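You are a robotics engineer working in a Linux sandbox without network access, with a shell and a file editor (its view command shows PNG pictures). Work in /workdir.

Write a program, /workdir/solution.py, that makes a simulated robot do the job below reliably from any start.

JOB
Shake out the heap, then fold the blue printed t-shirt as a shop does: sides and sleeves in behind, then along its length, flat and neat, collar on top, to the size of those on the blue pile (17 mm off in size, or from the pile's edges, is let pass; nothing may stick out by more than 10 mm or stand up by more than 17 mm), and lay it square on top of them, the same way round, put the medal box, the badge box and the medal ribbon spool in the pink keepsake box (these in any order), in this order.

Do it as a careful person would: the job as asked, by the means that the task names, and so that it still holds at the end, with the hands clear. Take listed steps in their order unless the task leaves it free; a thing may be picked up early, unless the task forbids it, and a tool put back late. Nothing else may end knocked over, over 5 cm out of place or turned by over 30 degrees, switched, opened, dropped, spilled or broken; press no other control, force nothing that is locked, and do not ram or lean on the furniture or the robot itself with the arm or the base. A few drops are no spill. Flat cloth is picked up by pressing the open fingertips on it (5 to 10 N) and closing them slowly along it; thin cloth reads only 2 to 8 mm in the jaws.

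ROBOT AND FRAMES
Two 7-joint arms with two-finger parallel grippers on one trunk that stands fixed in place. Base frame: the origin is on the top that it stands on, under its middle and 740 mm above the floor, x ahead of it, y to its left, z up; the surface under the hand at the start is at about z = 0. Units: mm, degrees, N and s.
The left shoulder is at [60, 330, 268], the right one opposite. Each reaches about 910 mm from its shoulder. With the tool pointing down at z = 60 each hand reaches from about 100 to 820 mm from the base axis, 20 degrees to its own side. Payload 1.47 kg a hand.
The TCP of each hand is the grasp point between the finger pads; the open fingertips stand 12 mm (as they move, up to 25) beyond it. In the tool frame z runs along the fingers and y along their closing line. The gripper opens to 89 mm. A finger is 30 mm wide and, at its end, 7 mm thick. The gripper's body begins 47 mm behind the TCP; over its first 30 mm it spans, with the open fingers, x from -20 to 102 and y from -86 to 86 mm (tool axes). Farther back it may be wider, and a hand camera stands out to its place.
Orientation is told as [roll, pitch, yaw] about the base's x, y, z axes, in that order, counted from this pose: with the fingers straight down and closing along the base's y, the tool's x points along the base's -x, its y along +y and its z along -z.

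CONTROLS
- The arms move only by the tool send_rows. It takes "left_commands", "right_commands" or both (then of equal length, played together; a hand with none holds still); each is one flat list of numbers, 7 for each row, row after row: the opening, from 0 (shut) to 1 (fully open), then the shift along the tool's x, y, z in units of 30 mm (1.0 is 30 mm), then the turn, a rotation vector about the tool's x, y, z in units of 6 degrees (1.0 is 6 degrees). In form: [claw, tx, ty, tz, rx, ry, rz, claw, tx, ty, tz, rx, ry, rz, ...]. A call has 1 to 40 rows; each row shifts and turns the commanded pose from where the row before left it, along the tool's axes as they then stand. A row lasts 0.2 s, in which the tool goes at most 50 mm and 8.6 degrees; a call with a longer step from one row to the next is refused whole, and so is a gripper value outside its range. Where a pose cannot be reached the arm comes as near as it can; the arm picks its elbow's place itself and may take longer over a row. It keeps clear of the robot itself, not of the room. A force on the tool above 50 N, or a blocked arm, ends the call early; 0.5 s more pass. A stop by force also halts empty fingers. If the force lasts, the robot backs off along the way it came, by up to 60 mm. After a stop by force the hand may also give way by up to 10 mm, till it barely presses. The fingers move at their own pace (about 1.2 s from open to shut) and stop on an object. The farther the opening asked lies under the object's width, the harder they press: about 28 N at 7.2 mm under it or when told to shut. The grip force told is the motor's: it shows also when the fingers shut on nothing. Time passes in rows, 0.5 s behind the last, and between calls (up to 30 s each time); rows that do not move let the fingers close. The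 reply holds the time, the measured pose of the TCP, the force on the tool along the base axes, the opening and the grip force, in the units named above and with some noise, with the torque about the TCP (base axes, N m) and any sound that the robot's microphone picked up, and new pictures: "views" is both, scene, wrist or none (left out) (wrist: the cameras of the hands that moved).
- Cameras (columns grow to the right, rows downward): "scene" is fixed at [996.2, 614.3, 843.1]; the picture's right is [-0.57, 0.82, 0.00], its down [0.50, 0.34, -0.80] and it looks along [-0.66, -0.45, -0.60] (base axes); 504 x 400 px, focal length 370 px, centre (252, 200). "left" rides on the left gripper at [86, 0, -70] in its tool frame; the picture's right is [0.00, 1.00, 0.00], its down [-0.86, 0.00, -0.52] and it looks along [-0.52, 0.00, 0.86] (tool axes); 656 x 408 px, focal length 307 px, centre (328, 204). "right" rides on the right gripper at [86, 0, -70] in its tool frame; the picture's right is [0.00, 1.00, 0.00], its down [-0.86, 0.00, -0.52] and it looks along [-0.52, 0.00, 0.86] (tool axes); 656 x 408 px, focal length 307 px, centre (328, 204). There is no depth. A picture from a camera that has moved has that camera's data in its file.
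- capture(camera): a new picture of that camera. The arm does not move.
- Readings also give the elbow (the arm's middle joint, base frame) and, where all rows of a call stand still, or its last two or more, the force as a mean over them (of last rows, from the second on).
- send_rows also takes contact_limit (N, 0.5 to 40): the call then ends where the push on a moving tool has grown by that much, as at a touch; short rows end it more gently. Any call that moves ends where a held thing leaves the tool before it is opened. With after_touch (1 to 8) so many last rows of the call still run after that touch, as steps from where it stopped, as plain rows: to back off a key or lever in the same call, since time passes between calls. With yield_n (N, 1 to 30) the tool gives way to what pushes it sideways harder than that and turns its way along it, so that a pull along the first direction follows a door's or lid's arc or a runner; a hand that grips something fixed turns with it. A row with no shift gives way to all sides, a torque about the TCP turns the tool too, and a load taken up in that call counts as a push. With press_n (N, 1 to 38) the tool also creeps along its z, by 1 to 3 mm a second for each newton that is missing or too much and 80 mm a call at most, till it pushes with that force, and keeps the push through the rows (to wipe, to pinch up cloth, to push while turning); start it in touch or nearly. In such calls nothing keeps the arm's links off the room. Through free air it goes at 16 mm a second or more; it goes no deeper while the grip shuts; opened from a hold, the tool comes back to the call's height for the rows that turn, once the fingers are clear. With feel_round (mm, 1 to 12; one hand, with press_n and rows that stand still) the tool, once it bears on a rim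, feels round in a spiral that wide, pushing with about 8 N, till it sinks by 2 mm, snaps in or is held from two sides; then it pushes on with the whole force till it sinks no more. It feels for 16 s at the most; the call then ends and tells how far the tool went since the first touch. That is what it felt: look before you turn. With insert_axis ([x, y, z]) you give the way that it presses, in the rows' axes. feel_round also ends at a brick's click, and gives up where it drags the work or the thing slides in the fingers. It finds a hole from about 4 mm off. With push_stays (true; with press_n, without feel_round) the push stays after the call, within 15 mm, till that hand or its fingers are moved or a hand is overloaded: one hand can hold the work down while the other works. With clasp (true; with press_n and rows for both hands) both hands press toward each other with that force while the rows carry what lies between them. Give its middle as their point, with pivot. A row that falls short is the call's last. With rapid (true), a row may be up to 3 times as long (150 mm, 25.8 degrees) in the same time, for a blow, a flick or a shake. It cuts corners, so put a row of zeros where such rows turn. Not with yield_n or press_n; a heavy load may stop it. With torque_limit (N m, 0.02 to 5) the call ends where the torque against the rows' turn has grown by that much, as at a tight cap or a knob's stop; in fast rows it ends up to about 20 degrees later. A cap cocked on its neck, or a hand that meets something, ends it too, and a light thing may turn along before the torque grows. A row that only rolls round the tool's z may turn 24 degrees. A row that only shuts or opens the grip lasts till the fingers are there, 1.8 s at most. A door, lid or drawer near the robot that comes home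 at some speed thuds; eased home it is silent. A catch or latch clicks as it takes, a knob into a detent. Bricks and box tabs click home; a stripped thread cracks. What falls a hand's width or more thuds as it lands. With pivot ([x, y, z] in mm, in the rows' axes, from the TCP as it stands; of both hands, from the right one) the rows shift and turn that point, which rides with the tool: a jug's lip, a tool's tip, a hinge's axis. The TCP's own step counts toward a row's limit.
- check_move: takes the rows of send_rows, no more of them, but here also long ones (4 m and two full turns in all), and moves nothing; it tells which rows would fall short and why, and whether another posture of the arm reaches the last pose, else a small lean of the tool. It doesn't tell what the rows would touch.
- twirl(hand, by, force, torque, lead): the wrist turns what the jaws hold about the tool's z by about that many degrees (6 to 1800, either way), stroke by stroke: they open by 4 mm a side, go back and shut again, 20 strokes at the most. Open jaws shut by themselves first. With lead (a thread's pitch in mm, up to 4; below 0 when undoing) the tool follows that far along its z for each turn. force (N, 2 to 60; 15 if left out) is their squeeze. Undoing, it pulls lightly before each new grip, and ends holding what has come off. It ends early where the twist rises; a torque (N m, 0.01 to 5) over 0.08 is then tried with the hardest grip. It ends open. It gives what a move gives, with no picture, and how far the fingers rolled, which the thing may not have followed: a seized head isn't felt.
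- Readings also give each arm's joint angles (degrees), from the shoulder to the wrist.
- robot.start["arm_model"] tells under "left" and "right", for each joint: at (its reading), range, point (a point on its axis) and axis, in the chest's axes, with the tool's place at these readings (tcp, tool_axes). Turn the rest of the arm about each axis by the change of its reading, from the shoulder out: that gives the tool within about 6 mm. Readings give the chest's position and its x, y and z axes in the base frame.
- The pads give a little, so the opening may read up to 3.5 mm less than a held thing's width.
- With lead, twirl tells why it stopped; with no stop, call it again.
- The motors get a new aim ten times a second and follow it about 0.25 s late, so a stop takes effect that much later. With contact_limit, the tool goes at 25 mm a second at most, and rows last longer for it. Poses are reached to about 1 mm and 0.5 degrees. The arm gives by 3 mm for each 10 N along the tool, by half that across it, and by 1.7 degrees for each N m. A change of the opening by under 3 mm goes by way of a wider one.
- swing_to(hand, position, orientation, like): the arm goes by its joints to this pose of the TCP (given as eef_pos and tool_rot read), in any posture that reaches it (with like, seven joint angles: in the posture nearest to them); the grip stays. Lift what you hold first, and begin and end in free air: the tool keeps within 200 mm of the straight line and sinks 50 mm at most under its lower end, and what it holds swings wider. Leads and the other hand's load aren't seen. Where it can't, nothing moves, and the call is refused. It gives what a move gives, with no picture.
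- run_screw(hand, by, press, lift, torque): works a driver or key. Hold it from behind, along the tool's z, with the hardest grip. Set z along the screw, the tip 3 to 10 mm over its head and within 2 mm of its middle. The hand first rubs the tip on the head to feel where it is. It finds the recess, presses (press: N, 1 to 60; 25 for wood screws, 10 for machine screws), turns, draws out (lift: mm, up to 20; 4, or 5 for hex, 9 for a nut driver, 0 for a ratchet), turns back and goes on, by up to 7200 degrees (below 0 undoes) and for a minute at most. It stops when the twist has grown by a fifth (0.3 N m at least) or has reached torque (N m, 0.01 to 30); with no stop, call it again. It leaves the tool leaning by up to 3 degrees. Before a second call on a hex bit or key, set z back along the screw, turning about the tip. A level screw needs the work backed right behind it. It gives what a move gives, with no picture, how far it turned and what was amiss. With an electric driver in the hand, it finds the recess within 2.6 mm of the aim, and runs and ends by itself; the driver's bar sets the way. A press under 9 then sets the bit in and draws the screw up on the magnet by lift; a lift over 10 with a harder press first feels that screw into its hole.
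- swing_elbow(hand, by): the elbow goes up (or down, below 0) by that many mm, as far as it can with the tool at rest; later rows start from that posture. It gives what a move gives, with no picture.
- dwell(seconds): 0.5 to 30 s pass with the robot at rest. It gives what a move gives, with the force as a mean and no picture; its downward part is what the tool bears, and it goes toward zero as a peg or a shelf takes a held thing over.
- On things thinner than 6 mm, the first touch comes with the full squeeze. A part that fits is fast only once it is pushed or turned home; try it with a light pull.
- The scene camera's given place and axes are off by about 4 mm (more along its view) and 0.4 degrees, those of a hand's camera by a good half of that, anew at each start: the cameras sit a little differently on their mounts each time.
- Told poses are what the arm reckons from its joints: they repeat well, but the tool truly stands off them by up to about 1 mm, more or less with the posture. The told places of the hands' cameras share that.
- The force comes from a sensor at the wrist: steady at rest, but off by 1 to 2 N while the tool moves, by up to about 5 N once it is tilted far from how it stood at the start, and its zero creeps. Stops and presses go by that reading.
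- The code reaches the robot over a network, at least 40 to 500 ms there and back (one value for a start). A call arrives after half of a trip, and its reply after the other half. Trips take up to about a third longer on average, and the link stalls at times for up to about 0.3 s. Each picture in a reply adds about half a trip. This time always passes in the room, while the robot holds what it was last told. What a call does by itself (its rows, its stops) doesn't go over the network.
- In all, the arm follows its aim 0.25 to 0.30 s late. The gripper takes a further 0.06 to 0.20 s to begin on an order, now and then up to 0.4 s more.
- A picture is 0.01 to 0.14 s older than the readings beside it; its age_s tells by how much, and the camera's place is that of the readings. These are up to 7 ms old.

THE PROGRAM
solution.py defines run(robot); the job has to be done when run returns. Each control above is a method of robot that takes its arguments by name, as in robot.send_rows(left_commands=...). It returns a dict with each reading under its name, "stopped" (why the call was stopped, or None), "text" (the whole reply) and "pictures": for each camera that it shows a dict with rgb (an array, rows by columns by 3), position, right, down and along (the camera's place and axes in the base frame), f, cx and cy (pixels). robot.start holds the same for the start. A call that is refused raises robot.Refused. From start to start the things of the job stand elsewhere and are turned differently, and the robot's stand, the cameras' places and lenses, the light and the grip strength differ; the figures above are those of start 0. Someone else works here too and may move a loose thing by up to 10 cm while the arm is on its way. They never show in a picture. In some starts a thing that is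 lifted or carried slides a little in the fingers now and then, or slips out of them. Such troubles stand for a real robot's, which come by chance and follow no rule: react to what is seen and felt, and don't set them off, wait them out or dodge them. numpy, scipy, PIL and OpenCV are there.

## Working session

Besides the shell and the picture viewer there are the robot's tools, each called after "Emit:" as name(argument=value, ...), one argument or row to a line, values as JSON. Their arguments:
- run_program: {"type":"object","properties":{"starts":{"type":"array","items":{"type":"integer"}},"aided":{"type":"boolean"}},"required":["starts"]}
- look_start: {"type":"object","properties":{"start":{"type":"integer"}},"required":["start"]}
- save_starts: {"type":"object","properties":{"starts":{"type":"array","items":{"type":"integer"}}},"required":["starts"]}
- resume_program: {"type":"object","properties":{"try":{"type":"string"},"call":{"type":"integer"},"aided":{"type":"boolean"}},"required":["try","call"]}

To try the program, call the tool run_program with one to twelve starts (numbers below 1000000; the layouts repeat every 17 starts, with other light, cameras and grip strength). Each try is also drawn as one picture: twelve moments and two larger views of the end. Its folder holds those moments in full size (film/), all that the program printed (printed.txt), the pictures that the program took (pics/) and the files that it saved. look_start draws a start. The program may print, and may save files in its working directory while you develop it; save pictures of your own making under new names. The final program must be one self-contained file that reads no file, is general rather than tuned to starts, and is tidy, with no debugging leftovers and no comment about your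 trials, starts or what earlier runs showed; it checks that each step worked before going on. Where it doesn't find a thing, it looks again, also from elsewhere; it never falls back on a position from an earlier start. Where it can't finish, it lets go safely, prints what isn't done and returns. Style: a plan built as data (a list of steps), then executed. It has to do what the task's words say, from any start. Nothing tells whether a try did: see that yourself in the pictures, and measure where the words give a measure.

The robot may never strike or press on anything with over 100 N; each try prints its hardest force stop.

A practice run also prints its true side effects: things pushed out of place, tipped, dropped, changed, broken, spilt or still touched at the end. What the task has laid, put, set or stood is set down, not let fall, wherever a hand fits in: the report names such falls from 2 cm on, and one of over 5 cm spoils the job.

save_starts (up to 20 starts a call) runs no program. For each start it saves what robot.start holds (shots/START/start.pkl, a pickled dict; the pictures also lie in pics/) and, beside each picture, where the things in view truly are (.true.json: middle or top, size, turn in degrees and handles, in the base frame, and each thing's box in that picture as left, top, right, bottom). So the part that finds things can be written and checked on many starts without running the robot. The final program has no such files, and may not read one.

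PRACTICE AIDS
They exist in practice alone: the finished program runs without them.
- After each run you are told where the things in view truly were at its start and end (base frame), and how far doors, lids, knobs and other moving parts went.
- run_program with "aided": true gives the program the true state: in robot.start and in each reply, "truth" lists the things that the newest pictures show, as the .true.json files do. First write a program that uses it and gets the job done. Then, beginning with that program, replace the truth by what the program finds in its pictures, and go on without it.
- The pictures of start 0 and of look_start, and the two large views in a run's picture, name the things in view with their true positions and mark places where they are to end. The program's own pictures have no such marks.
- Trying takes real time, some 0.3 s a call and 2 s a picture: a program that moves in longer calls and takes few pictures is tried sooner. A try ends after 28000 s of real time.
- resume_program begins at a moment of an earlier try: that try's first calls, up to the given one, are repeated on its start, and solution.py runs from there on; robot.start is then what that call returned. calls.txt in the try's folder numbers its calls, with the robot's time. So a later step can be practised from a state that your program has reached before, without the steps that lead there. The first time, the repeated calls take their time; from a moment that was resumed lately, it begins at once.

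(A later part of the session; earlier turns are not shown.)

```bash
cd /workdir && cat src/e_open.py src/f_fold.py src/z_dev.py
```

```text
    # ------------------------------------------------------------ handling cloth

    def pinch_poses(self, hand, at, closing, slack=30, gap=PINCH_GAP, surface=None):
        """(cost, pose) for the ways to pinch here with both fingertips on the same level surface."""
        ways = []
        for cost, pose in stances(hand, at, PINCH_Z, closing, gap, slack):
            sweep = at + turn(pose.spin) * (np.array([-16, 0, 16])[:, None] + 1j * (gap / 2 + 9) * np.array([-1, 0, 1])).ravel()
            floors = {self.floor(z) for z in sweep} if surface is None else {surface}
            solids = [self.box, *self.things.values()] + [self.pile] * (surface is None)
            if len(floors) == 1 and within(sweep, TABLE).all() and min(solid.distance(sweep).min() for solid in solids) > 18:
                ways.append((cost, pose.but(z=floors.pop() + PINCH_Z + 13 * np.sin(np.radians(abs(pose.lean))))))
        return ways

    def approach(self, spots, idle=True):
        others = {hand: self.aside(hand) for hand in HANDS if idle and hand not in spots}
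        above = {hand: pose.but(z=pose.z + 150) for hand, pose in spots.items()}
        return self.arms.route({**above, **others}) + [{hand: pose.but(z=pose.z + 45) for hand, pose in spots.items()}]

    def pinch(self, spots, idle=True, shift=None, lift=50.0):
        """Presses the fingertips on the cloth and shuts them. With `shift` one finger stands and the other comes to it."""
        arms = self.arms
        arms.move(*self.approach(spots, idle), {**spots, "pace": SLOW}, pace=BRISK)
        legs = []
        if shift:
            spots = {hand: pose.but(at=pose.at + shift * pose.gap / 2, gap=3.0) for hand, pose in spots.items()}
            legs = [{**spots, "rows": 4}]
        shut = {hand: pose.but(gap=0.0) for hand, pose in spots.items()}
        arms.move(*legs, shut, {hand: pose.but(z=pose.z + lift) for hand, pose in shut.items()}, pace=Pace(30, 8))
        if not all(self.holds(hand) for hand in spots):
            raise Trouble("the fingers shut on nothing")

    def holds(self, hand):
        return self.arms.now[hand].gap == 0 and self.arms.width(hand) > 0.8

    def let_go(self, hands, onward):
        """Opens the fingers while they go on the way the cloth was drawn, so that its edge falls forward."""
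        arms = self.arms
        arms.move({**arms.shifted(hands, 16 * onward, gap=PINCH_GAP), "rows": 3}, arms.shifted(hands, 34 * onward, 8, gap=PINCH_GAP),
                  arms.shifted(hands, 44 * onward, 80, gap=PINCH_GAP))

    def put_down(self):
        """Lays down whatever cloth the hands still hold, and frees them."""
        arms = self.arms
        holding = [hand for hand in HANDS if self.holds(hand)]
        try:
            empty = {hand: self.aside(hand) for hand in HANDS if hand not in holding}
            if empty:
                arms.move(*arms.route(empty), pace=BRISK)
            if holding and max(arms.now[hand].z for hand in holding) > 120:
                middle = np.mean([arms.now[hand].at for hand in holding])
                arms.move(*[{hand: reach(hand, complex(x, self.lane) + arms.now[hand].at - middle, z, arms.now[hand].spin)
                             for hand in holding} for x, z in ((500, 400.0), (320, 40.0))])
        except Trouble as trouble:
            print(f"laying the shirt down: {trouble}")
        if holding:
            arms.move(arms.shifted(holding, gap=PINCH_GAP), arms.shifted(holding, up=90, gap=PINCH_GAP))
        self.trusted = lambda at: at.real > 0

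    def shake(self, hands, depth=80.0):
        top, low = self.arms.shifted(hands), self.arms.shifted(hands, up=-depth)
        return [{**leg, "pace": SHAKE} for leg in (low, top, low, top, top)]

    # ------------------------------------------------------------ opening the shirt out

    def pair(self, spots, middle, swing, span, z):
        """Both hands `span` apart about `middle`, turned by `swing` degrees from how they took hold."""
        across = unit(spots["left"].at - spots["right"].at) * turn(swing)
        return {hand: reach(hand, middle + SIDE[hand] * across * span / 2, z, spots[hand].spin + swing) for hand in HANDS}

    def lift_legs(self, spots, slant):
        left, right = spots["left"].at, spots["right"].at
        swing, middle = wrap(90 + slant - heading(left - right)), (left + right) / 2
        goal = complex(470, self.lane - 30) if slant == 0 else complex(400, self.lane - 70)
        shares = np.linspace(0, 1, 3 + int(abs(swing) / 30))[1:]
        return swing, goal, [self.pair(spots, middle + (goal - middle) * share, swing * share, abs(left - right) - 8,
                                       150 + (HANG_Z - 150) * share) for share in shares]

    def lay_legs(self, spots, swing, span, slant):
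        if slant == 0:
            lane = min(self.lane, 285 - span / 2)
            first, last = complex(LAY_FROM, lane), complex(LAY_TO + 0.1 * max(0, span - 400), lane)
        else:
            last = complex(390, 50 - 25 * np.sign(slant))
            first = last - 260j
        legs = [self.pair(spots, first + (last - first) * share, swing, span, z)
                for share, z in ((0, HANG_Z - 20), (0.45, 215.0), (0.85, 45.0), (1, 14.0))]
        return unit(last - first), legs

    def hold_for(self, left, right, slant=0.0, closings=None):
        """Poses in which the hands can pinch at these places, lift the cloth and lay it out; None if there are none."""
        across = 1j * unit(left - right)
        ways = [self.pinch_poses(hand, at, across, 45) for hand, at in zip(HANDS, (left, right))]
        options = sorted(((a + b, {"left": p, "right": q}) for a, p in ways[0][:5] for b, q in ways[1][:5]), key=lambda o: o[0])
        tries = 0
        for _, spots in options:
            if clearance(spots) < 10:
                continue
            swing, _, lift = self.lift_legs(spots, slant)
            lay = self.lay_legs(spots, swing, abs(left - right), slant)[1]
            if any(twist(hand, pose.at, pose.spin) > WRIST_TURN or clearance(leg) < 10 for leg in lift + lay for hand, pose in leg.items()):
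                continue
            if self.arms.can(self.approach(spots) + [spots] + lift + lay):
                return spots
            tries += 1
            if tries == 2:
                break
        return None

    def spread(self, spots, slant=0.0, taut=False):
        """Lifts what both hands hold, draws it tight, shakes it and draws it down onto the table."""
        arms = self.arms
        swing, middle, lift = self.lift_legs(spots, slant)
        arms.move(*lift, pace=Pace(65, 12))
        span = abs(spots["left"].at - spots["right"].at) - 8
        if not taut:
            arms.move(self.pair(spots, middle, swing, min(WIDEST, span + 300), HANG_Z), pace=Pace(5, 8), contact_limit=3)
            span = abs(arms.now["left"].at - arms.now["right"].at) - 8
            arms.move(self.pair(spots, middle, swing, span, HANG_Z))
        arms.move(*self.shake(HANDS))
        if not all(self.holds(hand) for hand in HANDS):
            raise Trouble("the shirt slipped from a hand")
        onward, lay = self.lay_legs(spots, swing, span + 3, slant)
        arms.move(*lay)
        end = (arms.now["left"].at + arms.now["right"].at) / 2
        self.let_go(HANDS, onward)
        self.trusted = (lambda at: at.real > end.real + 45) if slant == 0 else (lambda at: at.imag > end.imag - 200)

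    def hang_by_tip(self, cloth):
        """Hangs the cloth from a tip and trails it out; the other hand then takes the far end, and both spread it."""
        arms = self.arms
        worth = cloth.sharpness() + 0.3 * self.trusted(cloth.line) + 0.1 * np.cos(heading(cloth.normals) / 57.3 - self.chance.uniform(0, 7))
        hand, spot = self.tip_pinch(cloth, worth, HANDS)
        other, lane = OTHER[hand], self.lane
        self.pinch({hand: spot})
        arms.move({hand: reach(hand, spot.at, 280.0, spot.spin)}, {hand: reach(hand, complex(520, lane), 560.0)}, pace=BRISK)
        arms.move(*self.shake([hand]), {hand: reach(hand, complex(600, lane), 540.0)}, {hand: reach(hand, complex(430, lane), 310.0)},
                  {hand: reach(hand, complex(230, lane), 60.0), other: self.overhead(other, complex(500, lane - 190 * SIDE[hand]), 380.0)},
                  pace=Pace(60, 12), views="wrist")
        if not self.holds(hand):
            raise Trouble("the shirt slipped from the hand")
        cloth = self.cloth([dict(zip([name for name in arms.reply["pictures"] if name in HANDS], arms.pictures()))[other]])
        worth = np.abs(cloth.line - arms.now[hand].at) / 100 + cloth.sharpness() - 9 * (cloth.line.real < 380)
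        _, tail = self.tip_pinch(cloth, worth, [other], holder=hand)
        self.pinch({other: tail}, idle=False)
        spots = {hand: arms.now[hand], other: tail}
        swing = wrap(90 - heading(spots["left"].at - spots["right"].at))
        self.spread({side: pose.but(spin=-swing) for side, pose in spots.items()})

    def tip_pinch(self, cloth, worth, hands, holder=None):
        """The hand and the pose for the worthiest point of the outline that can be pinched."""
        worth = worth.copy()
        for _ in range(12):
            tip = cloth.line[np.argmax(worth)]
            inward = cloth.inward(tip)
            at = tip + (INSET + 2) * inward
            for hand in sorted(hands, key=lambda hand: -SIDE[hand] * (at.imag - 40)):
                for _, pose in self.pinch_poses(hand, at, 1j * inward, 90)[:2]:
                    if abs(pose.lean) < 25 and self.arms.can(self.approach({hand: pose}, holder is None) + [{hand: pose}]):
                        return hand, pose
            worth[np.abs(cloth.line - tip) < 25] = -99
        raise Trouble("no tip of the shirt can be pinched")

    def grip_place(self, cloth, lie, k):
        """Where the k-th grip lies, going by the edge that is really seen there."""
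        rim = lie.place(RIM[k])
        return lie.place(GRIPS[k]) + cloth.nearest(rim) - rim

    def by_shoulders(self, cloth, lie):
        """Takes both shoulders if they lie open. If that would leave the print up, the shirt is first laid sideways."""
        bare = cloth.bare(lie) & ROOMY & (RIM.imag < 70)
        picks = []
        for side in (1, -1):
            costs = np.abs(side * GRIPS.real - SHOULDER_GRIP) + 999 * ~bare
            picks.append([k for k in np.argsort(costs)[:9] if costs[k] < 45][::4])
        for a, b in [(a, b) for a in picks[0] for b in picks[1]]:
            right, left = self.grip_place(cloth, lie, a), self.grip_place(cloth, lie, b)
            if cloth.face_up(lie):
                left, right = right, left
            swing = wrap(heading(left - right) - 90)
            for left, right, slant in ((left, right, 0.0), (right, left, -SIDEWAYS * np.sign(swing)), (right, left, SIDEWAYS * np.sign(swing))):
                spots = abs(wrap(heading(left - right) - 90)) < 125 and self.hold_for(left, right, slant)
                if spots:
                    self.pinch(spots)
                    self.spread(spots, slant, taut=True)
                    return True
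        return False

    def by_edge(self, cloth, lie):
        """Takes two points of the open edge from which the shirt will hang with its shoulders free."""
        k = np.flatnonzero(cloth.bare(lie) & ROOMY & self.trusted(lie.place(RIM)))
        a, b = (k[index] for index in np.triu_indices(len(k), 1))
        span, along = np.abs(GRIPS[b] - GRIPS[a]), unit(GRIPS[b] - GRIPS[a])
        corners, shoulders = (((points - GRIPS[a, None]) / along[:, None]).imag for points in (CORNERS, np.array([-125, 125]) + 57j))
        main = np.sign(corners.max(1, initial=0) + corners.min(1, initial=0))[:, None]
        worth = (np.minimum((main * shoulders).min(1), 170) - 0.8 * (-main * corners).max(1) + 0.8 * np.minimum(span, 300)
                 - 0.3 * np.abs(wrap(heading(lie.way * along) - 90, 180)) + self.chance.uniform(0, 12, len(a)) - 999 * (span < 150))
        for _ in range(10):
            if len(worth) == 0 or worth.max() < 60:
                break
            best = np.argmax(worth)
            places = sorted((self.grip_place(cloth, lie, index) for index in (a[best], b[best])), key=lambda at: -at.imag)
            for left, right in (places, places[::-1]):
                spots = abs(wrap(heading(left - right) - 90)) < 105 and self.hold_for(left, right)
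                if spots:
                    self.pinch(spots)
                    self.spread(spots, taut=lie.score > 420)
                    return True
            worth[(np.abs(GRIPS[a] - GRIPS[a[best]]) < 20) & (np.abs(GRIPS[b] - GRIPS[b[best]]) < 20)] = -999
        return False

    def ready_to_fold(self, cloth, lie):
        missing, beyond = cloth.flaws(lie)
        body = missing[(np.abs(missing.real) < 135) | (missing.imag > 215)]
        return len(body) <= 3 and len(beyond) < 30 and not cloth.face_up(lie) and abs(wrap(heading(lie.way) + 90)) < 20

    def open_out(self):
        """Shakes the heap out till the shirt lies flat, print down, collar toward the robot."""
        self.find_board()
        weak = 3
        for _ in range(ROUNDS):
            try:
                cloth = self.look()
                lie = (cloth.lies(self.trusted) or [None])[0]
                if lie and self.ready_to_fold(cloth, lie):
                    self.lie = lie
                    return
                weak = 0 if lie and lie.score > 380 else weak + 1
                if not (lie and lie.score > 230 and weak < 4 and (self.by_shoulders(cloth, lie) or self.by_edge(cloth, lie))):
                    weak = 1
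                    self.hang_by_tip(cloth)
            except Trouble as trouble:
                print(f"opening the shirt out: {trouble}")
                self.put_down()
        raise Trouble("the shirt would not lie flat")

    # ------------------------------------------------------------ folding

    def relook(self):
        cloth = self.look()
        self.lie = cloth.follow(self.lie, (np.abs(RIM.real) < 85) | ~np.isin(np.sign(RIM.real), self.folded))
        return cloth

    def fold_over(self, spots, inward, radius, end_z):
        """Pinches an edge and carries it in a low arch over a fold line that lies `radius` inward of the inner finger."""
        arms = self.arms
        self.pinch(spots, shift=inward, lift=12.0)
        start = {hand: arms.now[hand] for hand in spots}
        legs = [{hand: moved(hand, pose, inward * radius * (1 - np.cos(angle)),
                             max(0, ARCH * radius * np.sin(angle) + end_z * angle / np.pi - 12))
                 for hand, pose in start.items()} for angle in np.linspace(0, np.pi, 9)[1:]]
        arms.move(*legs, pace=Pace(35, 8))
        self.let_go(list(spots), inward)

    def fold_flap(self, side, v, inset):
        """Folds the cloth that lies beyond the fold line on one side, at `v` from the neck."""
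        cloth, lie = self.relook(), self.lie
        own = lie.own(cloth.line)
        edge = np.median(side * own.real[(np.abs(own.imag - v) < 12) & (side * own.real > 0)])
        inward, hand = -side * lie.way, "right" if side > 0 else "left"
        for offset in (0, -15, 15, -30, -45, -60):
            at = lie.place(complex(side * (edge - inset + PINCH_GAP / 2), v + offset))
            ways = self.pinch_poses(hand, at, inward, 0)
            if ways:
                return self.fold_over({hand: ways[0][1]}, inward, edge - inset - FOLD_LINE, 12.0)
        raise Trouble("the shirt's side cannot be pinched")

    def fold_sides(self):
        for side in (1, -1):
            self.fold_flap(side, 140.0, 38.0)
            self.folded.append(side)
            self.fold_flap(side, 405.0, HEM_INSET)

    def fold_length(self):
        cloth, lie = self.relook(), self.lie
        own = lie.own(cloth.line)
        hem = np.median(own.imag[(np.abs(own.real) < 70) & (own.imag > 215)])
        inward = -1j * lie.way
        spots = {}
        for hand in HANDS:
            pose = self.pinch_poses(hand, lie.place(complex(-SIDE[hand] * 62, hem - 32 + PINCH_GAP / 2)), inward, 0)
            pose = min((way for _, way in pose), key=lambda way: abs(way.spin - 90 * SIDE[hand]))
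            spots[hand] = pose.but(lean=SIDE[hand] * 6 * lie.way, z=pose.z + 1)
        self.fold_over(spots, inward, hem - 32 - LENGTH_LINE, 22.0)

    def packet(self):
        """The folded shirt as a block, with `way` pointing from the collar to the fold."""
        cloth = self.look()
        (x, y), (a, b), angle = cv2.minAreaRect(np.float32(xy(cloth.line)))
        way, length, width = max(((turn(angle + 90 * k), (a, b)[k % 2], (b, a)[k % 2]) for k in range(4)),
                                 key=lambda option: (option[0] / (1j * self.lie.way)).real)
        return Block(complex(x, y), way, length, width, 0.0, 20.0)

    def stack(self):
        arms, packet, pile = self.arms, self.packet(), self.pile
        ways = self.pinch_poses("left", packet.at + packet.way * (packet.length / 2 - FOLD_INSET), packet.way, 0, 50.0)
        swing = wrap(heading(pile.way / packet.way), 180)
        spot = min((way for _, way in ways), key=lambda way: abs(way.spin - 90))
        spin = spot.spin - 180 + swing
        self.pinch({"left": spot}, lift=30.0)
        near, far = pile.at - pile.way * pile.length / 2, pile.at + pile.way * (pile.length / 2 - 10)
        hang = PILE_TOP + packet.length
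        arms.move({"left": reach("left", spot.at - 60 * packet.way, 150.0, spot.spin)},
                  {"left": reach("left", packet.at - 60 * packet.way, hang + 60, spot.spin)}, pace=Pace(35, 8))
        arms.move({"left": reach("left", near - 20 * pile.way, hang + 60, spin)}, {"left": reach("left", near - 20 * pile.way, hang + 5, spin)},
                  {"rows": 3})
        legs = [{"left": reach("left", near + (far - near) * share, PILE_TOP + 14 + (packet.length - 14) * rise, spin)}
                for share, rise in ((0.1, 0.9), (0.4, 0.68), (0.7, 0.38), (0.92, 0.08), (1, 0))]
        arms.move(*legs, pace=Pace(25, 8))
        self.let_go(["left"], pile.way)
        self.views({"left": pile.at - 30}, 380.0)


# ======================= development wrapper (not part of the final program)
import os, time, traceback
T0 = time.time()
START = int(os.getcwd().split("start")[-1].split("_")[0])
LOG = open("log.txt", "w")
TRUTH = {}


def I(v):
    v = np.array(v)
    if np.iscomplexobj(v):
        v = xy(v)
    return str(np.round(v).astype(int).tolist()).replace(" ", "")


def log(*a):
    LOG.write(" ".join(str(x) for x in a) + "\n"); LOG.flush()


print = log
log(time.ctime())


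class Spy:
    def __init__(s, robot):
        s.r, s.start, s.Refused, s.n, s.t = robot, robot.start, robot.Refused, 0, 0

    def __getattr__(s, name):
        def call(**k):
            import sys
            f = sys._getframe(1); who = []
            while f and len(who) < 1:
                if f.f_code.co_name not in ("move", "can", "views", "wrapped", "<lambda>", "<genexpr>"): who.append(f"{f.f_code.co_name}:{f.f_lineno}")
                f = f.f_back
            r = getattr(s.r, name)(**k); s.n += 1
            if name == "check_move":
                log(f"  #{s.n} check {who[0]}", r["text"][:110].replace("\n", " / ")); return r
            for t in r.get("truth") or []:
                TRUTH[t["name"] + (str(int(t["centre"][2] > 28)) if t["name"].startswith("folded") else "")] = t
            s.t = r["time_s"]
            hs = [h for h in HANDS if h + "_commands" in k] or HANDS
            log(f"  #{s.n} {who[0]} t{r['time_s']:.0f} w{time.time() - T0:.0f}", *(f"|{h[0]} {I(r[h+'_eef_pos'])} F{I(r[h+'_wrist_force'])} g{r[h+'_gripper_width']} e{int(r[h+'_elbow'][0])}" for h in hs),
                "STOP " + r["stopped"][:100] if r["stopped"] else "", *("!! " + l[:170] for l in r["text"].split("\n") if "reach" in l or "sound" in l))
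            return r
        return call


def guarded(fn):
    def run(robot):
        global SPY
        SPY = Spy(robot)
        try:
            fn(SPY)
        except Exception:
            log(traceback.format_exc())
        log("END t", SPY.t, "wall", int(time.time() - T0))
    return run


SHOT = [0, None, None]


def draw(tag="", spots=()):
    n, cloth, lie = SHOT
    im = np.ascontiguousarray(np.clip(cloth.rgb * 150, 0, 255).astype(np.uint8))
    px = lambda z: (int(((z - ORIGIN) / CELL).imag + .5), int(((z - ORIGIN) / CELL).real + .5))
    if lie:
        for z, w in zip(lie.place(RIM), cloth.bare(lie)): cv2.circle(im, px(z), 0, (0, 255, 0) if w else (255, 0, 0), -1)
        tag += f" s{lie.score:.0f}{'U' if cloth.face_up(lie) else 'D'}"
    for h, p in spots:
        d = 1j * turn(p.spin) * p.gap / 2; cv2.line(im, px(p.at - d), px(p.at + d), (255, 255, 0) if h == "left" else (255, 0, 255), 2)
    im = im[50:355, 120:450].copy(); cv2.putText(im, f"{START}.{n} #{SPY.n} {tag}", (3, 14), 0, .45, (255, 255, 0), 1)
    cv2.imwrite(f"top{n:02d}.png", im[..., ::-1])


def hook(cls, name, after=None, before=None):
    inner = getattr(cls, name)
    def wrapped(self, *a, **k):
        if before: before(self, *a, **k)
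        r = inner(self, *a, **k)
        if after: after(self, r, *a, **k)
        return r
    setattr(cls, name, wrapped)


def _cloth(job, c, *a):
    SHOT[:] = SHOT[0] + 1, c, None; t = TRUTH.get("blue printed t-shirt")
    log(f"LOOK {SHOT[0]} call {SPY.n} area {c.area:.0f}", *([f"own {I(t['own_corners'])} neck {I(t['neck'])} top {t['top_z']} open {t['lies_open']}"] if t else [])); draw()


def _lies(c, r, *a, **k):
    if r:
        SHOT[2] = r[0]; m, b = c.flaws(r[0]); log("LIE", [(int(l.score), int(heading(l.way))) for l in r[:3]], I(r[0].origin), "up" if c.face_up(r[0]) else "down", "missing", len(m), "beyond", len(b)); draw()


def _pinch(job, spots, *a, **k):
    import sys
    who = sys._getframe(2).f_code.co_name
    log("PINCH", who, *(f"{h[0]} {I(p.at)} z{p.z:.0f} spin {p.spin:.0f} lean {abs(p.lean):.0f}" + (f" own {I(SHOT[2].own(p.at))}" if SHOT[2] else "") for h, p in spots.items())); draw(who[:9], spots.items())


hook(Cloth, "follow", lambda c, r, *a: _lies(c, [r])); hook(Job, "cloth", _cloth); hook(Cloth, "lies", _lies); hook(Job, "pinch", before=_pinch)
```

Emit:
run_program(
  starts=[0,1,2,3,4,5,7,8,10,12,14],
  aided=true,
)

```text
start 0: the program ran to its end; ended at 294 s after 102 calls; force stops 0; side effects: none; picture: runs/010_start0/film.png
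truly, at the start (base frame, mm): blue printed t-shirt middle [487.0, 106.0, 37.0], its own corners (two of the hem, then the upper outer ends) [[480.0, 64.0, 1.0], [461.0, 114.0, 2.0], [485.0, 208.0, 1.0], [546.0, 67.0, 1.0]], the middle of its top edge [469.0, 148.0, 41.0], 19% lying open; medal box middle [356.0, -198.0, 19.0], turned 70.0 degrees; keepsake box top [609.0, -263.0, 4.0], turned -13.0 degrees; badge box middle [380.0, -130.0, 20.0], turned 70.0 degrees; medal ribbon spool middle [441.0, -190.0, 21.0], turned 70.0 degrees; folded blue t-shirt middle [496.0, 473.0, 39.0], turned 98.0 degrees; keepsake board middle [400.0, -175.0, 4.0], turned 70.0 degrees; folded blue t-shirt middle [494.0, 470.0, 18.0], turned 96.0 degrees; shirt board middle [493.0, 470.0, 4.0], turned 97.0 degrees; pink keepsake box middle [609.0, -263.0, 23.0], turned -13.0 degrees; shirt tub middle [192.0, 557.0, 45.0], turned 90.0 degrees
truly, at the end (base frame, mm): blue printed t-shirt middle [384.0, 101.0, 4.0], its own corners (two of the hem, then the upper outer ends) [[477.0, 336.0, 13.0], [244.0, 279.0, 18.0], [225.0, -25.0, 18.0], [635.0, 73.0, 1.0]], the middle of its top edge [430.0, -76.0, 2.0], 89% lying open; medal box middle [312.0, -409.0, 11.0], turned 90.0 degrees; keepsake box top [609.0, -263.0, 4.0], turned -13.0 degrees; badge box middle [395.0, -410.0, 12.0], turned 90.0 degrees; medal ribbon spool middle [469.0, -411.0, 13.0], turned 71.0 degrees; keepsake board middle [397.0, -171.0, 4.0], turned 69.0 degrees; shirt tub middle [192.0, 557.0, 45.0], turned 90.0 degrees; folded blue t-shirt middle [496.0, 473.0, 39.0], turned 98.0 degrees; folded blue t-shirt middle [494.0, 470.0, 18.0], turned 96.0 degrees; shirt board middle [493.0, 470.0, 4.0], turned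 97.0 degrees

start 1: the program ran to its end; ended at 266 s after 92 calls; force stops 0; side effects: none; picture: runs/010_start1/film.png
truly, at the start (base frame, mm): blue printed t-shirt middle [453.0, 123.0, 37.0], its own corners (two of the hem, then the upper outer ends) [[460.0, 166.0, 1.0], [479.0, 116.0, 2.0], [455.0, 21.0, 1.0], [394.0, 162.0, 1.0]], the middle of its top edge [471.0, 81.0, 39.0], 19% lying open; medal box middle [408.0, -236.0, 19.0], turned 114.0 degrees; keepsake box top [471.0, -391.0, 4.0], turned 87.0 degrees; badge box middle [378.0, -170.0, 20.0], turned 114.0 degrees; medal ribbon spool middle [464.0, -171.0, 21.0], turned 114.0 degrees; keepsake board middle [424.0, -189.0, 4.0], turned 114.0 degrees; folded blue t-shirt middle [535.0, 414.0, 39.0], turned 82.0 degrees; folded blue t-shirt middle [532.0, 411.0, 18.0], turned 80.0 degrees; shirt board middle [531.0, 412.0, 4.0], turned 81.0 degrees
truly, at the end (base frame, mm): blue printed t-shirt middle [390.0, -83.0, 11.0], its own corners (two of the hem, then the upper outer ends) [[521.0, -286.0, 11.0], [244.0, -232.0, 9.0], [182.0, 19.0, 4.0], [573.0, -85.0, 19.0]], the middle of its top edge [399.0, 50.0, 2.0], 69% lying open; medal box middle [313.0, -410.0, 11.0], turned 90.0 degrees; keepsake box top [471.0, -391.0, 4.0], turned 87.0 degrees; badge box middle [623.0, -411.0, 12.0], turned 90.0 degrees; medal ribbon spool middle [331.0, -310.0, 13.0], turned 114.0 degrees; keepsake board middle [424.0, -189.0, 4.0], turned 114.0 degrees; folded blue t-shirt middle [535.0, 414.0, 39.0], turned 82.0 degrees; folded blue t-shirt middle [532.0, 411.0, 18.0], turned 80.0 degrees; shirt board middle [531.0, 412.0, 4.0], turned 81.0 degrees

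start 2: the program ran to its end; ended at 284 s after 113 calls; force stops 0; side effects: none; picture: runs/010_start2/film.png
truly, at the start (base frame, mm): blue printed t-shirt middle [487.0, 106.0, 37.0], its own corners (two of the hem, then the upper outer ends) [[480.0, 64.0, 1.0], [461.0, 114.0, 2.0], [485.0, 208.0, 1.0], [546.0, 67.0, 1.0]], the middle of its top edge [469.0, 148.0, 41.0], 19% lying open; medal box middle [404.0, -172.0, 19.0], turned 98.0 degrees; keepsake box top [500.0, -309.0, 4.0], turned -105.0 degrees; badge box middle [395.0, -101.0, 20.0], turned 98.0 degrees; medal ribbon spool middle [477.0, -126.0, 21.0], turned 98.0 degrees; folded blue t-shirt middle [504.0, 444.0, 39.0], turned 100.0 degrees; keepsake board middle [433.0, -132.0, 4.0], turned 98.0 degrees; folded blue t-shirt middle [502.0, 441.0, 18.0], turned 99.0 degrees; shirt board middle [501.0, 442.0, 4.0], turned 100.0 degrees; pink keepsake box middle [500.0, -309.0, 23.0], turned -105.0 degrees
truly, at the end (base frame, mm): blue printed t-shirt middle [417.0, 108.0, 7.0], its own corners (two of the hem, then the upper outer ends) [[218.0, 250.0, 24.0], [218.0, 10.0, 13.0], [446.0, -24.0, 1.0], [535.0, 283.0, 1.0]], the middle of its top edge [604.0, 128.0, 5.0], 76% lying open; medal box middle [311.0, -410.0, 11.0], turned 90.0 degrees; keepsake box top [500.0, -309.0, 4.0], turned -105.0 degrees; badge box middle [386.0, -410.0, 12.0], turned 90.0 degrees; medal ribbon spool middle [341.0, -350.0, 13.0], turned 98.0 degrees; keepsake board middle [433.0, -132.0, 4.0], turned 98.0 degrees; shirt tub middle [130.0, 540.0, 45.0], turned 88.0 degrees; folded blue t-shirt middle [504.0, 444.0, 39.0], turned 100.0 degrees; folded blue t-shirt middle [502.0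, 441.0, 18.0], turned 99.0 degrees; shirt board middle [501.0, 442.0, 4.0], turned 100.0 degrees; pink keepsake box middle [500.0, -309.0, 23.0], turned -105.0 degrees

start 3: the program ran to its end; ended at 249 s after 90 calls; force stops 0; side effects: none; picture: runs/010_start3/film.png
truly, at the start (base frame, mm): blue printed t-shirt middle [487.0, 106.0, 37.0], its own corners (two of the hem, then the upper outer ends) [[480.0, 64.0, 1.0], [461.0, 114.0, 2.0], [485.0, 208.0, 1.0], [546.0, 67.0, 1.0]], the middle of its top edge [469.0, 148.0, 41.0], 19% lying open; medal box middle [490.0, -191.0, 19.0], turned 61.0 degrees; keepsake box top [538.0, -368.0, 4.0], turned 91.0 degrees; badge box middle [525.0, -128.0, 20.0], turned 61.0 degrees; medal ribbon spool middle [576.0, -197.0, 21.0], turned 61.0 degrees; keepsake board middle [537.0, -176.0, 4.0], turned 61.0 degrees; pink keepsake box middle [538.0, -368.0, 23.0], turned 91.0 degrees; folded blue t-shirt middle [512.0, 456.0, 39.0], turned 88.0 degrees; folded blue t-shirt middle [509.0, 453.0, 18.0], turned 87.0 degrees
truly, at the end (base frame, mm): blue printed t-shirt middle [398.0, -24.0, 11.0], its own corners (two of the hem, then the upper outer ends) [[261.0, -206.0, 2.0], [546.0, -200.0, 13.0], [521.0, 27.0, 1.0], [237.0, -24.0, 32.0]], the middle of its top edge [411.0, 68.0, 14.0], 64% lying open; medal box middle [313.0, -410.0, 11.0], turned 90.0 degrees; keepsake box top [538.0, -368.0, 4.0], turned 91.0 degrees; badge box middle [394.0, -409.0, 12.0], turned 90.0 degrees; medal ribbon spool middle [353.0, -350.0, 13.0], turned 62.0 degrees; keepsake board middle [537.0, -176.0, 4.0], turned 61.0 degrees; folded blue t-shirt middle [512.0, 456.0, 39.0], turned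 88.0 degrees; folded blue t-shirt middle [509.0, 453.0, 18.0], turned 87.0 degrees; shirt board middle [509.0, 454.0, 4.0], turned 88.0 degrees

start 4: the program ran to its end; ended at 258 s after 93 calls; force stops 0; side effects: none; picture: runs/010_start4/film.png
truly, at the start (base frame, mm): blue printed t-shirt middle [475.0, 102.0, 33.0], its own corners (two of the hem, then the upper outer ends) [[555.0, 110.0, 2.0], [482.0, 93.0, 1.0], [429.0, 202.0, 1.0], [531.0, 32.0, 1.0]], the middle of its top edge [383.0, 126.0, 2.0], 20% lying open; medal box middle [486.0, -226.0, 19.0], turned 164.0 degrees; keepsake box top [536.0, -364.0, 4.0], turned 90.0 degrees; badge box middle [417.0, -206.0, 20.0], turned 164.0 degrees; medal ribbon spool middle [473.0, -141.0, 21.0], turned 164.0 degrees; folded blue t-shirt middle [537.0, 420.0, 39.0], turned 97.0 degrees; folded blue t-shirt middle [535.0, 417.0, 18.0], turned 95.0 degrees; shirt board middle [534.0, 418.0, 4.0], turned 96.0 degrees; keepsake board middle [461.0, -183.0, 4.0], turned 164.0 degrees; pink keepsake box middle [536.0, -364.0, 23.0], turned 90.0 degrees
truly, at the end (base frame, mm): blue printed t-shirt middle [427.0, 107.0, 6.0], its own corners (two of the hem, then the upper outer ends) [[235.0, 255.0, 8.0], [252.0, -38.0, 19.0], [503.0, -114.0, 3.0], [547.0, 322.0, 19.0]], the middle of its top edge [617.0, 103.0, 2.0], 88% lying open; medal box middle [312.0, -413.0, 11.0], turned 88.0 degrees; keepsake box top [536.0, -364.0, 4.0], turned 90.0 degrees; badge box middle [393.0, -410.0, 12.0], turned 90.0 degrees; medal ribbon spool middle [350.0, -361.0, 13.0], turned 170.0 degrees; shirt tub middle [190.0, 528.0, 45.0], turned 98.0 degrees; keepsake board middle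 [461.0, -183.0, 4.0], turned 164.0 degrees; folded blue t-shirt middle [537.0, 420.0, 39.0], turned 97.0 degrees; folded blue t-shirt middle [535.0, 417.0, 18.0], turned 95.0 degrees; shirt board middle [534.0, 418.0, 4.0], turned 96.0 degrees

start 5: the program ran to its end; ended at 250 s after 91 calls; force stops 0; side effects: none; picture: runs/010_start5/film.png
truly, at the start (base frame, mm): blue printed t-shirt middle [453.0, 123.0, 37.0], its own corners (two of the hem, then the upper outer ends) [[460.0, 166.0, 1.0], [479.0, 116.0, 2.0], [455.0, 21.0, 1.0], [394.0, 162.0, 1.0]], the middle of its top edge [471.0, 81.0, 39.0], 19% lying open; medal box middle [480.0, -211.0, 19.0], turned -178.0 degrees; keepsake box top [522.0, -357.0, 4.0], turned 108.0 degrees; badge box middle [408.0, -213.0, 20.0], turned -178.0 degrees; medal ribbon spool middle [441.0, -134.0, 21.0], turned -178.0 degrees; keepsake board middle [443.0, -178.0, 4.0], turned -178.0 degrees; folded blue t-shirt middle [522.0, 477.0, 39.0], turned 93.0 degrees; folded blue t-shirt middle [519.0, 474.0, 18.0], turned 92.0 degrees; pink keepsake box middle [522.0, -357.0, 23.0], turned 108.0 degrees; shirt board middle [519.0, 475.0, 4.0], turned 93.0 degrees
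truly, at the end (base frame, mm): blue printed t-shirt middle [364.0, 127.0, 5.0], its own corners (two of the hem, then the upper outer ends) [[575.0, 287.0, 2.0], [564.0, 1.0, 11.0], [259.0, -102.0, 2.0], [244.0, 344.0, 19.0]], the middle of its top edge [293.0, 122.0, 6.0], 85% lying open; medal box middle [308.0, -410.0, 11.0], turned -90.0 degrees; keepsake box top [522.0, -357.0, 4.0], turned 108.0 degrees; badge box middle [381.0, -399.0, 12.0], turned -90.0 degrees; medal ribbon spool middle [328.0, -341.0, 13.0], turned -178.0 degrees; shirt tub middle [206.0, 544.0, 45.0], turned 81.0 degrees; keepsake board middle [443.0, -178.0, 4.0], turned -178.0 degrees; folded blue t-shirt middle [522.0, 477.0, 39.0], turned 93.0 degrees; folded blue t-shirt middle [519.0, 474.0, 18.0], turned 92.0 degrees; shirt board middle [519.0, 475.0, 4.0], turned 93.0 degrees

start 7: the program ran to its end; ended at 232 s after 93 calls; force stops 0; side effects: none; picture: runs/010_start7/film.png
truly, at the start (base frame, mm): blue printed t-shirt middle [487.0, 106.0, 37.0], its own corners (two of the hem, then the upper outer ends) [[480.0, 64.0, 1.0], [461.0, 114.0, 2.0], [485.0, 208.0, 1.0], [546.0, 67.0, 1.0]], the middle of its top edge [469.0, 148.0, 41.0], 19% lying open; medal box middle [395.0, -196.0, 19.0], turned 78.0 degrees; keepsake box top [530.0, -376.0, 4.0], turned 91.0 degrees; badge box middle [409.0, -125.0, 20.0], turned 78.0 degrees; medal ribbon spool middle [478.0, -176.0, 21.0], turned 78.0 degrees; keepsake board middle [435.0, -167.0, 4.0], turned 78.0 degrees; folded blue t-shirt middle [507.0, 437.0, 39.0], turned 110.0 degrees; folded blue t-shirt middle [505.0, 433.0, 18.0], turned 109.0 degrees; shirt board middle [504.0,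 434.0, 4.0], turned 110.0 degrees; pink keepsake box middle [530.0, -376.0, 23.0], turned 91.0 degrees
truly, at the end (base frame, mm): blue printed t-shirt middle [378.0, 107.0, 7.0], its own corners (two of the hem, then the upper outer ends) [[482.0, 287.0, 8.0], [276.0, 282.0, 27.0], [266.0, -46.0, 8.0], [612.0, 61.0, 1.0]], the middle of its top edge [393.0, -79.0, 2.0], 80% lying open; medal box middle [311.0, -410.0, 11.0], turned 90.0 degrees; keepsake box top [530.0, -376.0, 4.0], turned 91.0 degrees; badge box middle [384.0, -410.0, 12.0], turned 90.0 degrees; medal ribbon spool middle [329.0, -341.0, 13.0], turned 79.0 degrees; shirt tub middle [158.0, 512.0, 45.0], turned 86.0 degrees; keepsake board middle [435.0, -167.0, 4.0], turned 78.0 degrees; folded blue t-shirt middle [507.0, 437.0, 39.0], turned 110.0 degrees; folded blue t-shirt middle [505.0, 433.0, 18.0], turned 109.0 degrees; shirt board middle [504.0, 434.0, 4.0], turned 110.0 degrees

start 8: the program ran to its end; ended at 269 s after 96 calls; force stops 0; side effects: none; picture: runs/010_start8/film.png
truly, at the start (base frame, mm): blue printed t-shirt middle [475.0, 102.0, 33.0], its own corners (two of the hem, then the upper outer ends) [[555.0, 110.0, 2.0], [482.0, 93.0, 1.0], [429.0, 202.0, 1.0], [531.0, 32.0, 1.0]], the middle of its top edge [383.0, 126.0, 2.0], 20% lying open; medal box middle [499.0, -158.0, 19.0], turned -168.0 degrees; keepsake box top [548.0, -352.0, 4.0], turned 101.0 degrees; badge box middle [429.0, -173.0, 20.0], turned -168.0 degrees; medal ribbon spool middle [448.0, -89.0, 21.0], turned -168.0 degrees; keepsake board middle [457.0, -132.0, 4.0], turned -168.0 degrees; pink keepsake box middle [548.0, -352.0, 23.0], turned 101.0 degrees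; folded blue t-shirt middle [485.0, 494.0, 39.0], turned 98.0 degrees; folded blue t-shirt middle [483.0, 490.0, 18.0], turned 97.0 degrees; shirt board middle [482.0, 491.0, 4.0], turned 97.0 degrees
truly, at the end (base frame, mm): blue printed t-shirt middle [359.0, 171.0, 9.0], its own corners (two of the hem, then the upper outer ends) [[483.0, -33.0, 5.0], [232.0, -18.0, 4.0], [258.0, 202.0, 18.0], [585.0, 229.0, 9.0]], the middle of its top edge [370.0, 322.0, 16.0], 72% lying open; medal box middle [314.0, -411.0, 11.0], turned -90.0 degrees; keepsake box top [548.0, -352.0, 4.0], turned 101.0 degrees; badge box middle [384.0, -411.0, 12.0], turned -90.0 degrees; medal ribbon spool middle [330.0, -340.0, 13.0], turned -168.0 degrees; keepsake board middle [457.0, -132.0, 4.0], turned -168.0 degrees; shirt tub middle [156.0, 559.0, 45.0], turned 83.0 degrees; folded blue t-shirt middle [485.0, 494.0, 39.0], turned 98.0 degrees; folded blue t-shirt middle [483.0, 490.0, 18.0], turned 97.0 degrees; shirt board middle [482.0, 491.0, 4.0], turned 97.0 degrees

start 10: the program ran to its end; ended at 271 s after 92 calls; force stops 0; side effects: none; picture: runs/010_start10/film.png
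truly, at the start (base frame, mm): blue printed t-shirt middle [475.0, 102.0, 33.0], its own corners (two of the hem, then the upper outer ends) [[555.0, 110.0, 2.0], [482.0, 93.0, 1.0], [429.0, 202.0, 1.0], [531.0, 32.0, 1.0]], the middle of its top edge [383.0, 126.0, 2.0], 20% lying open; medal box middle [496.0, -179.0, 19.0], turned 75.0 degrees; keepsake box top [585.0, -384.0, 4.0], turned 102.0 degrees; badge box middle [515.0, -109.0, 20.0], turned 75.0 degrees; medal ribbon spool middle [581.0, -165.0, 21.0], turned 75.0 degrees; folded blue t-shirt middle [495.0, 401.0, 39.0], turned 82.0 degrees; folded blue t-shirt middle [492.0, 398.0, 18.0], turned 81.0 degrees; shirt board middle [491.0, 399.0, 4.0], turned 81.0 degrees; keepsake board middle [538.0, -153.0, 4.0], turned 75.0 degrees
truly, at the end (base frame, mm): blue printed t-shirt middle [425.0, 72.0, 9.0], its own corners (two of the hem, then the upper outer ends) [[242.0, -63.0, 14.0], [229.0, 185.0, 23.0], [473.0, 208.0, 6.0], [478.0, -42.0, 1.0]], the middle of its top edge [633.0, 83.0, 4.0], 74% lying open; medal box middle [313.0, -410.0, 11.0], turned 90.0 degrees; keepsake box top [585.0, -384.0, 4.0], turned 102.0 degrees; badge box middle [393.0, -411.0, 12.0], turned 90.0 degrees; medal ribbon spool middle [352.0, -349.0, 13.0], turned 75.0 degrees; keepsake board middle [539.0, -153.0, 4.0], turned 75.0 degrees; folded blue t-shirt middle [495.0, 401.0, 39.0], turned 82.0 degrees; folded blue t-shirt middle [492.0, 398.0, 18.0], turned 81.0 degrees; shirt board middle [491.0, 399.0, 4.0], turned 81.0 degrees; shirt tub middle [177.0, 561.0, 45.0], turned 96.0 degrees
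truly, parts that move: yellow gift box left side turns from 90 (shut) to 0 (open) degrees: 0 at the start, 0 to 0 on the way, 0 at the end

start 12: the program ran to its end; ended at 236 s after 88 calls; force stops 0; side effects: none; picture: runs/010_start12/film.png
truly, at the start (base frame, mm): blue printed t-shirt middle [487.0, 106.0, 37.0], its own corners (two of the hem, then the upper outer ends) [[480.0, 64.0, 1.0], [461.0, 114.0, 2.0], [485.0, 208.0, 1.0], [546.0, 67.0, 1.0]], the middle of its top edge [469.0, 148.0, 41.0], 19% lying open; medal box middle [419.0, -221.0, 19.0], turned 85.0 degrees; keepsake box top [578.0, -362.0, 4.0], turned 98.0 degrees; badge box middle [425.0, -149.0, 20.0], turned 85.0 degrees; medal ribbon spool middle [500.0, -192.0, 21.0], turned 85.0 degrees; keepsake board middle [456.0, -188.0, 4.0], turned 85.0 degrees; pink keepsake box middle [578.0, -362.0, 23.0], turned 98.0 degrees
truly, at the end (base frame, mm): blue printed t-shirt middle [389.0, 102.0, 7.0], its own corners (two of the hem, then the upper outer ends) [[273.0, -42.0, 9.0], [413.0, -111.0, 2.0], [635.0, 99.0, 8.0], [238.0, 276.0, 16.0]], the middle of its top edge [452.0, 275.0, 2.0], 80% lying open; medal box middle [315.0, -410.0, 11.0], turned 90.0 degrees; keepsake box top [578.0, -362.0, 4.0], turned 98.0 degrees; badge box middle [395.0, -410.0, 12.0], turned 90.0 degrees; medal ribbon spool middle [355.0, -350.0, 13.0], turned 85.0 degrees; shirt tub middle [191.0, 533.0, 45.0], turned 100.0 degrees; keepsake board middle [456.0, -188.0, 4.0], turned 85.0 degrees; folded blue t-shirt middle [531.0, 422.0, 39.0], turned 104.0 degrees; folded blue t-shirt middle [530.0, 418.0, 18.0], turned 103.0 degrees; shirt board middle [529.0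, 419.0, 4.0], turned 104.0 degrees

start 14: the program ran to its end; ended at 258 s after 96 calls; force stops 0; side effects: none; picture: runs/010_start14/film.png
truly, at the start (base frame, mm): blue printed t-shirt middle [453.0, 123.0, 37.0], its own corners (two of the hem, then the upper outer ends) [[460.0, 166.0, 1.0], [479.0, 116.0, 2.0], [455.0, 21.0, 1.0], [394.0, 162.0, 1.0]], the middle of its top edge [471.0, 81.0, 39.0], 19% lying open; medal box middle [444.0, -233.0, 19.0], turned 148.0 degrees; keepsake box top [571.0, -384.0, 4.0], turned 77.0 degrees; badge box middle [383.0, -195.0, 20.0], turned 148.0 degrees; medal ribbon spool middle [454.0, -148.0, 21.0], turned 148.0 degrees; keepsake board middle [431.0, -185.0, 4.0], turned 148.0 degrees; folded blue t-shirt middle [526.0, 483.0, 39.0], turned 80.0 degrees; folded blue t-shirt middle [523.0, 480.0, 18.0], turned 78.0 degrees; shirt board middle [522.0, 481.0, 4.0], turned 79.0 degrees
truly, at the end (base frame, mm): blue printed t-shirt middle [413.0, 156.0, 9.0], its own corners (two of the hem, then the upper outer ends) [[313.0, -26.0, 2.0], [282.0, 186.0, 14.0], [500.0, 228.0, 15.0], [603.0, 44.0, 5.0]], the middle of its top edge [567.0, 212.0, 10.0], 65% lying open; medal box middle [366.0, -337.0, 11.0], turned 114.0 degrees; keepsake box top [571.0, -384.0, 4.0], turned 77.0 degrees; badge box middle [313.0, -409.0, 12.0], turned 90.0 degrees; medal ribbon spool middle [384.0, -410.0, 13.0], turned 148.0 degrees; keepsake board middle [431.0, -185.0, 4.0], turned 148.0 degrees; shirt tub middle [138.0, 541.0, 45.0], turned 85.0 degrees; folded blue t-shirt middle [526.0, 483.0, 39.0], turned 80.0 degrees; folded blue t-shirt middle [523.0, 480.0, 18.0], turned 78.0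 degrees; shirt board middle [522.0, 481.0, 4.0], turned 79.0 degrees
```

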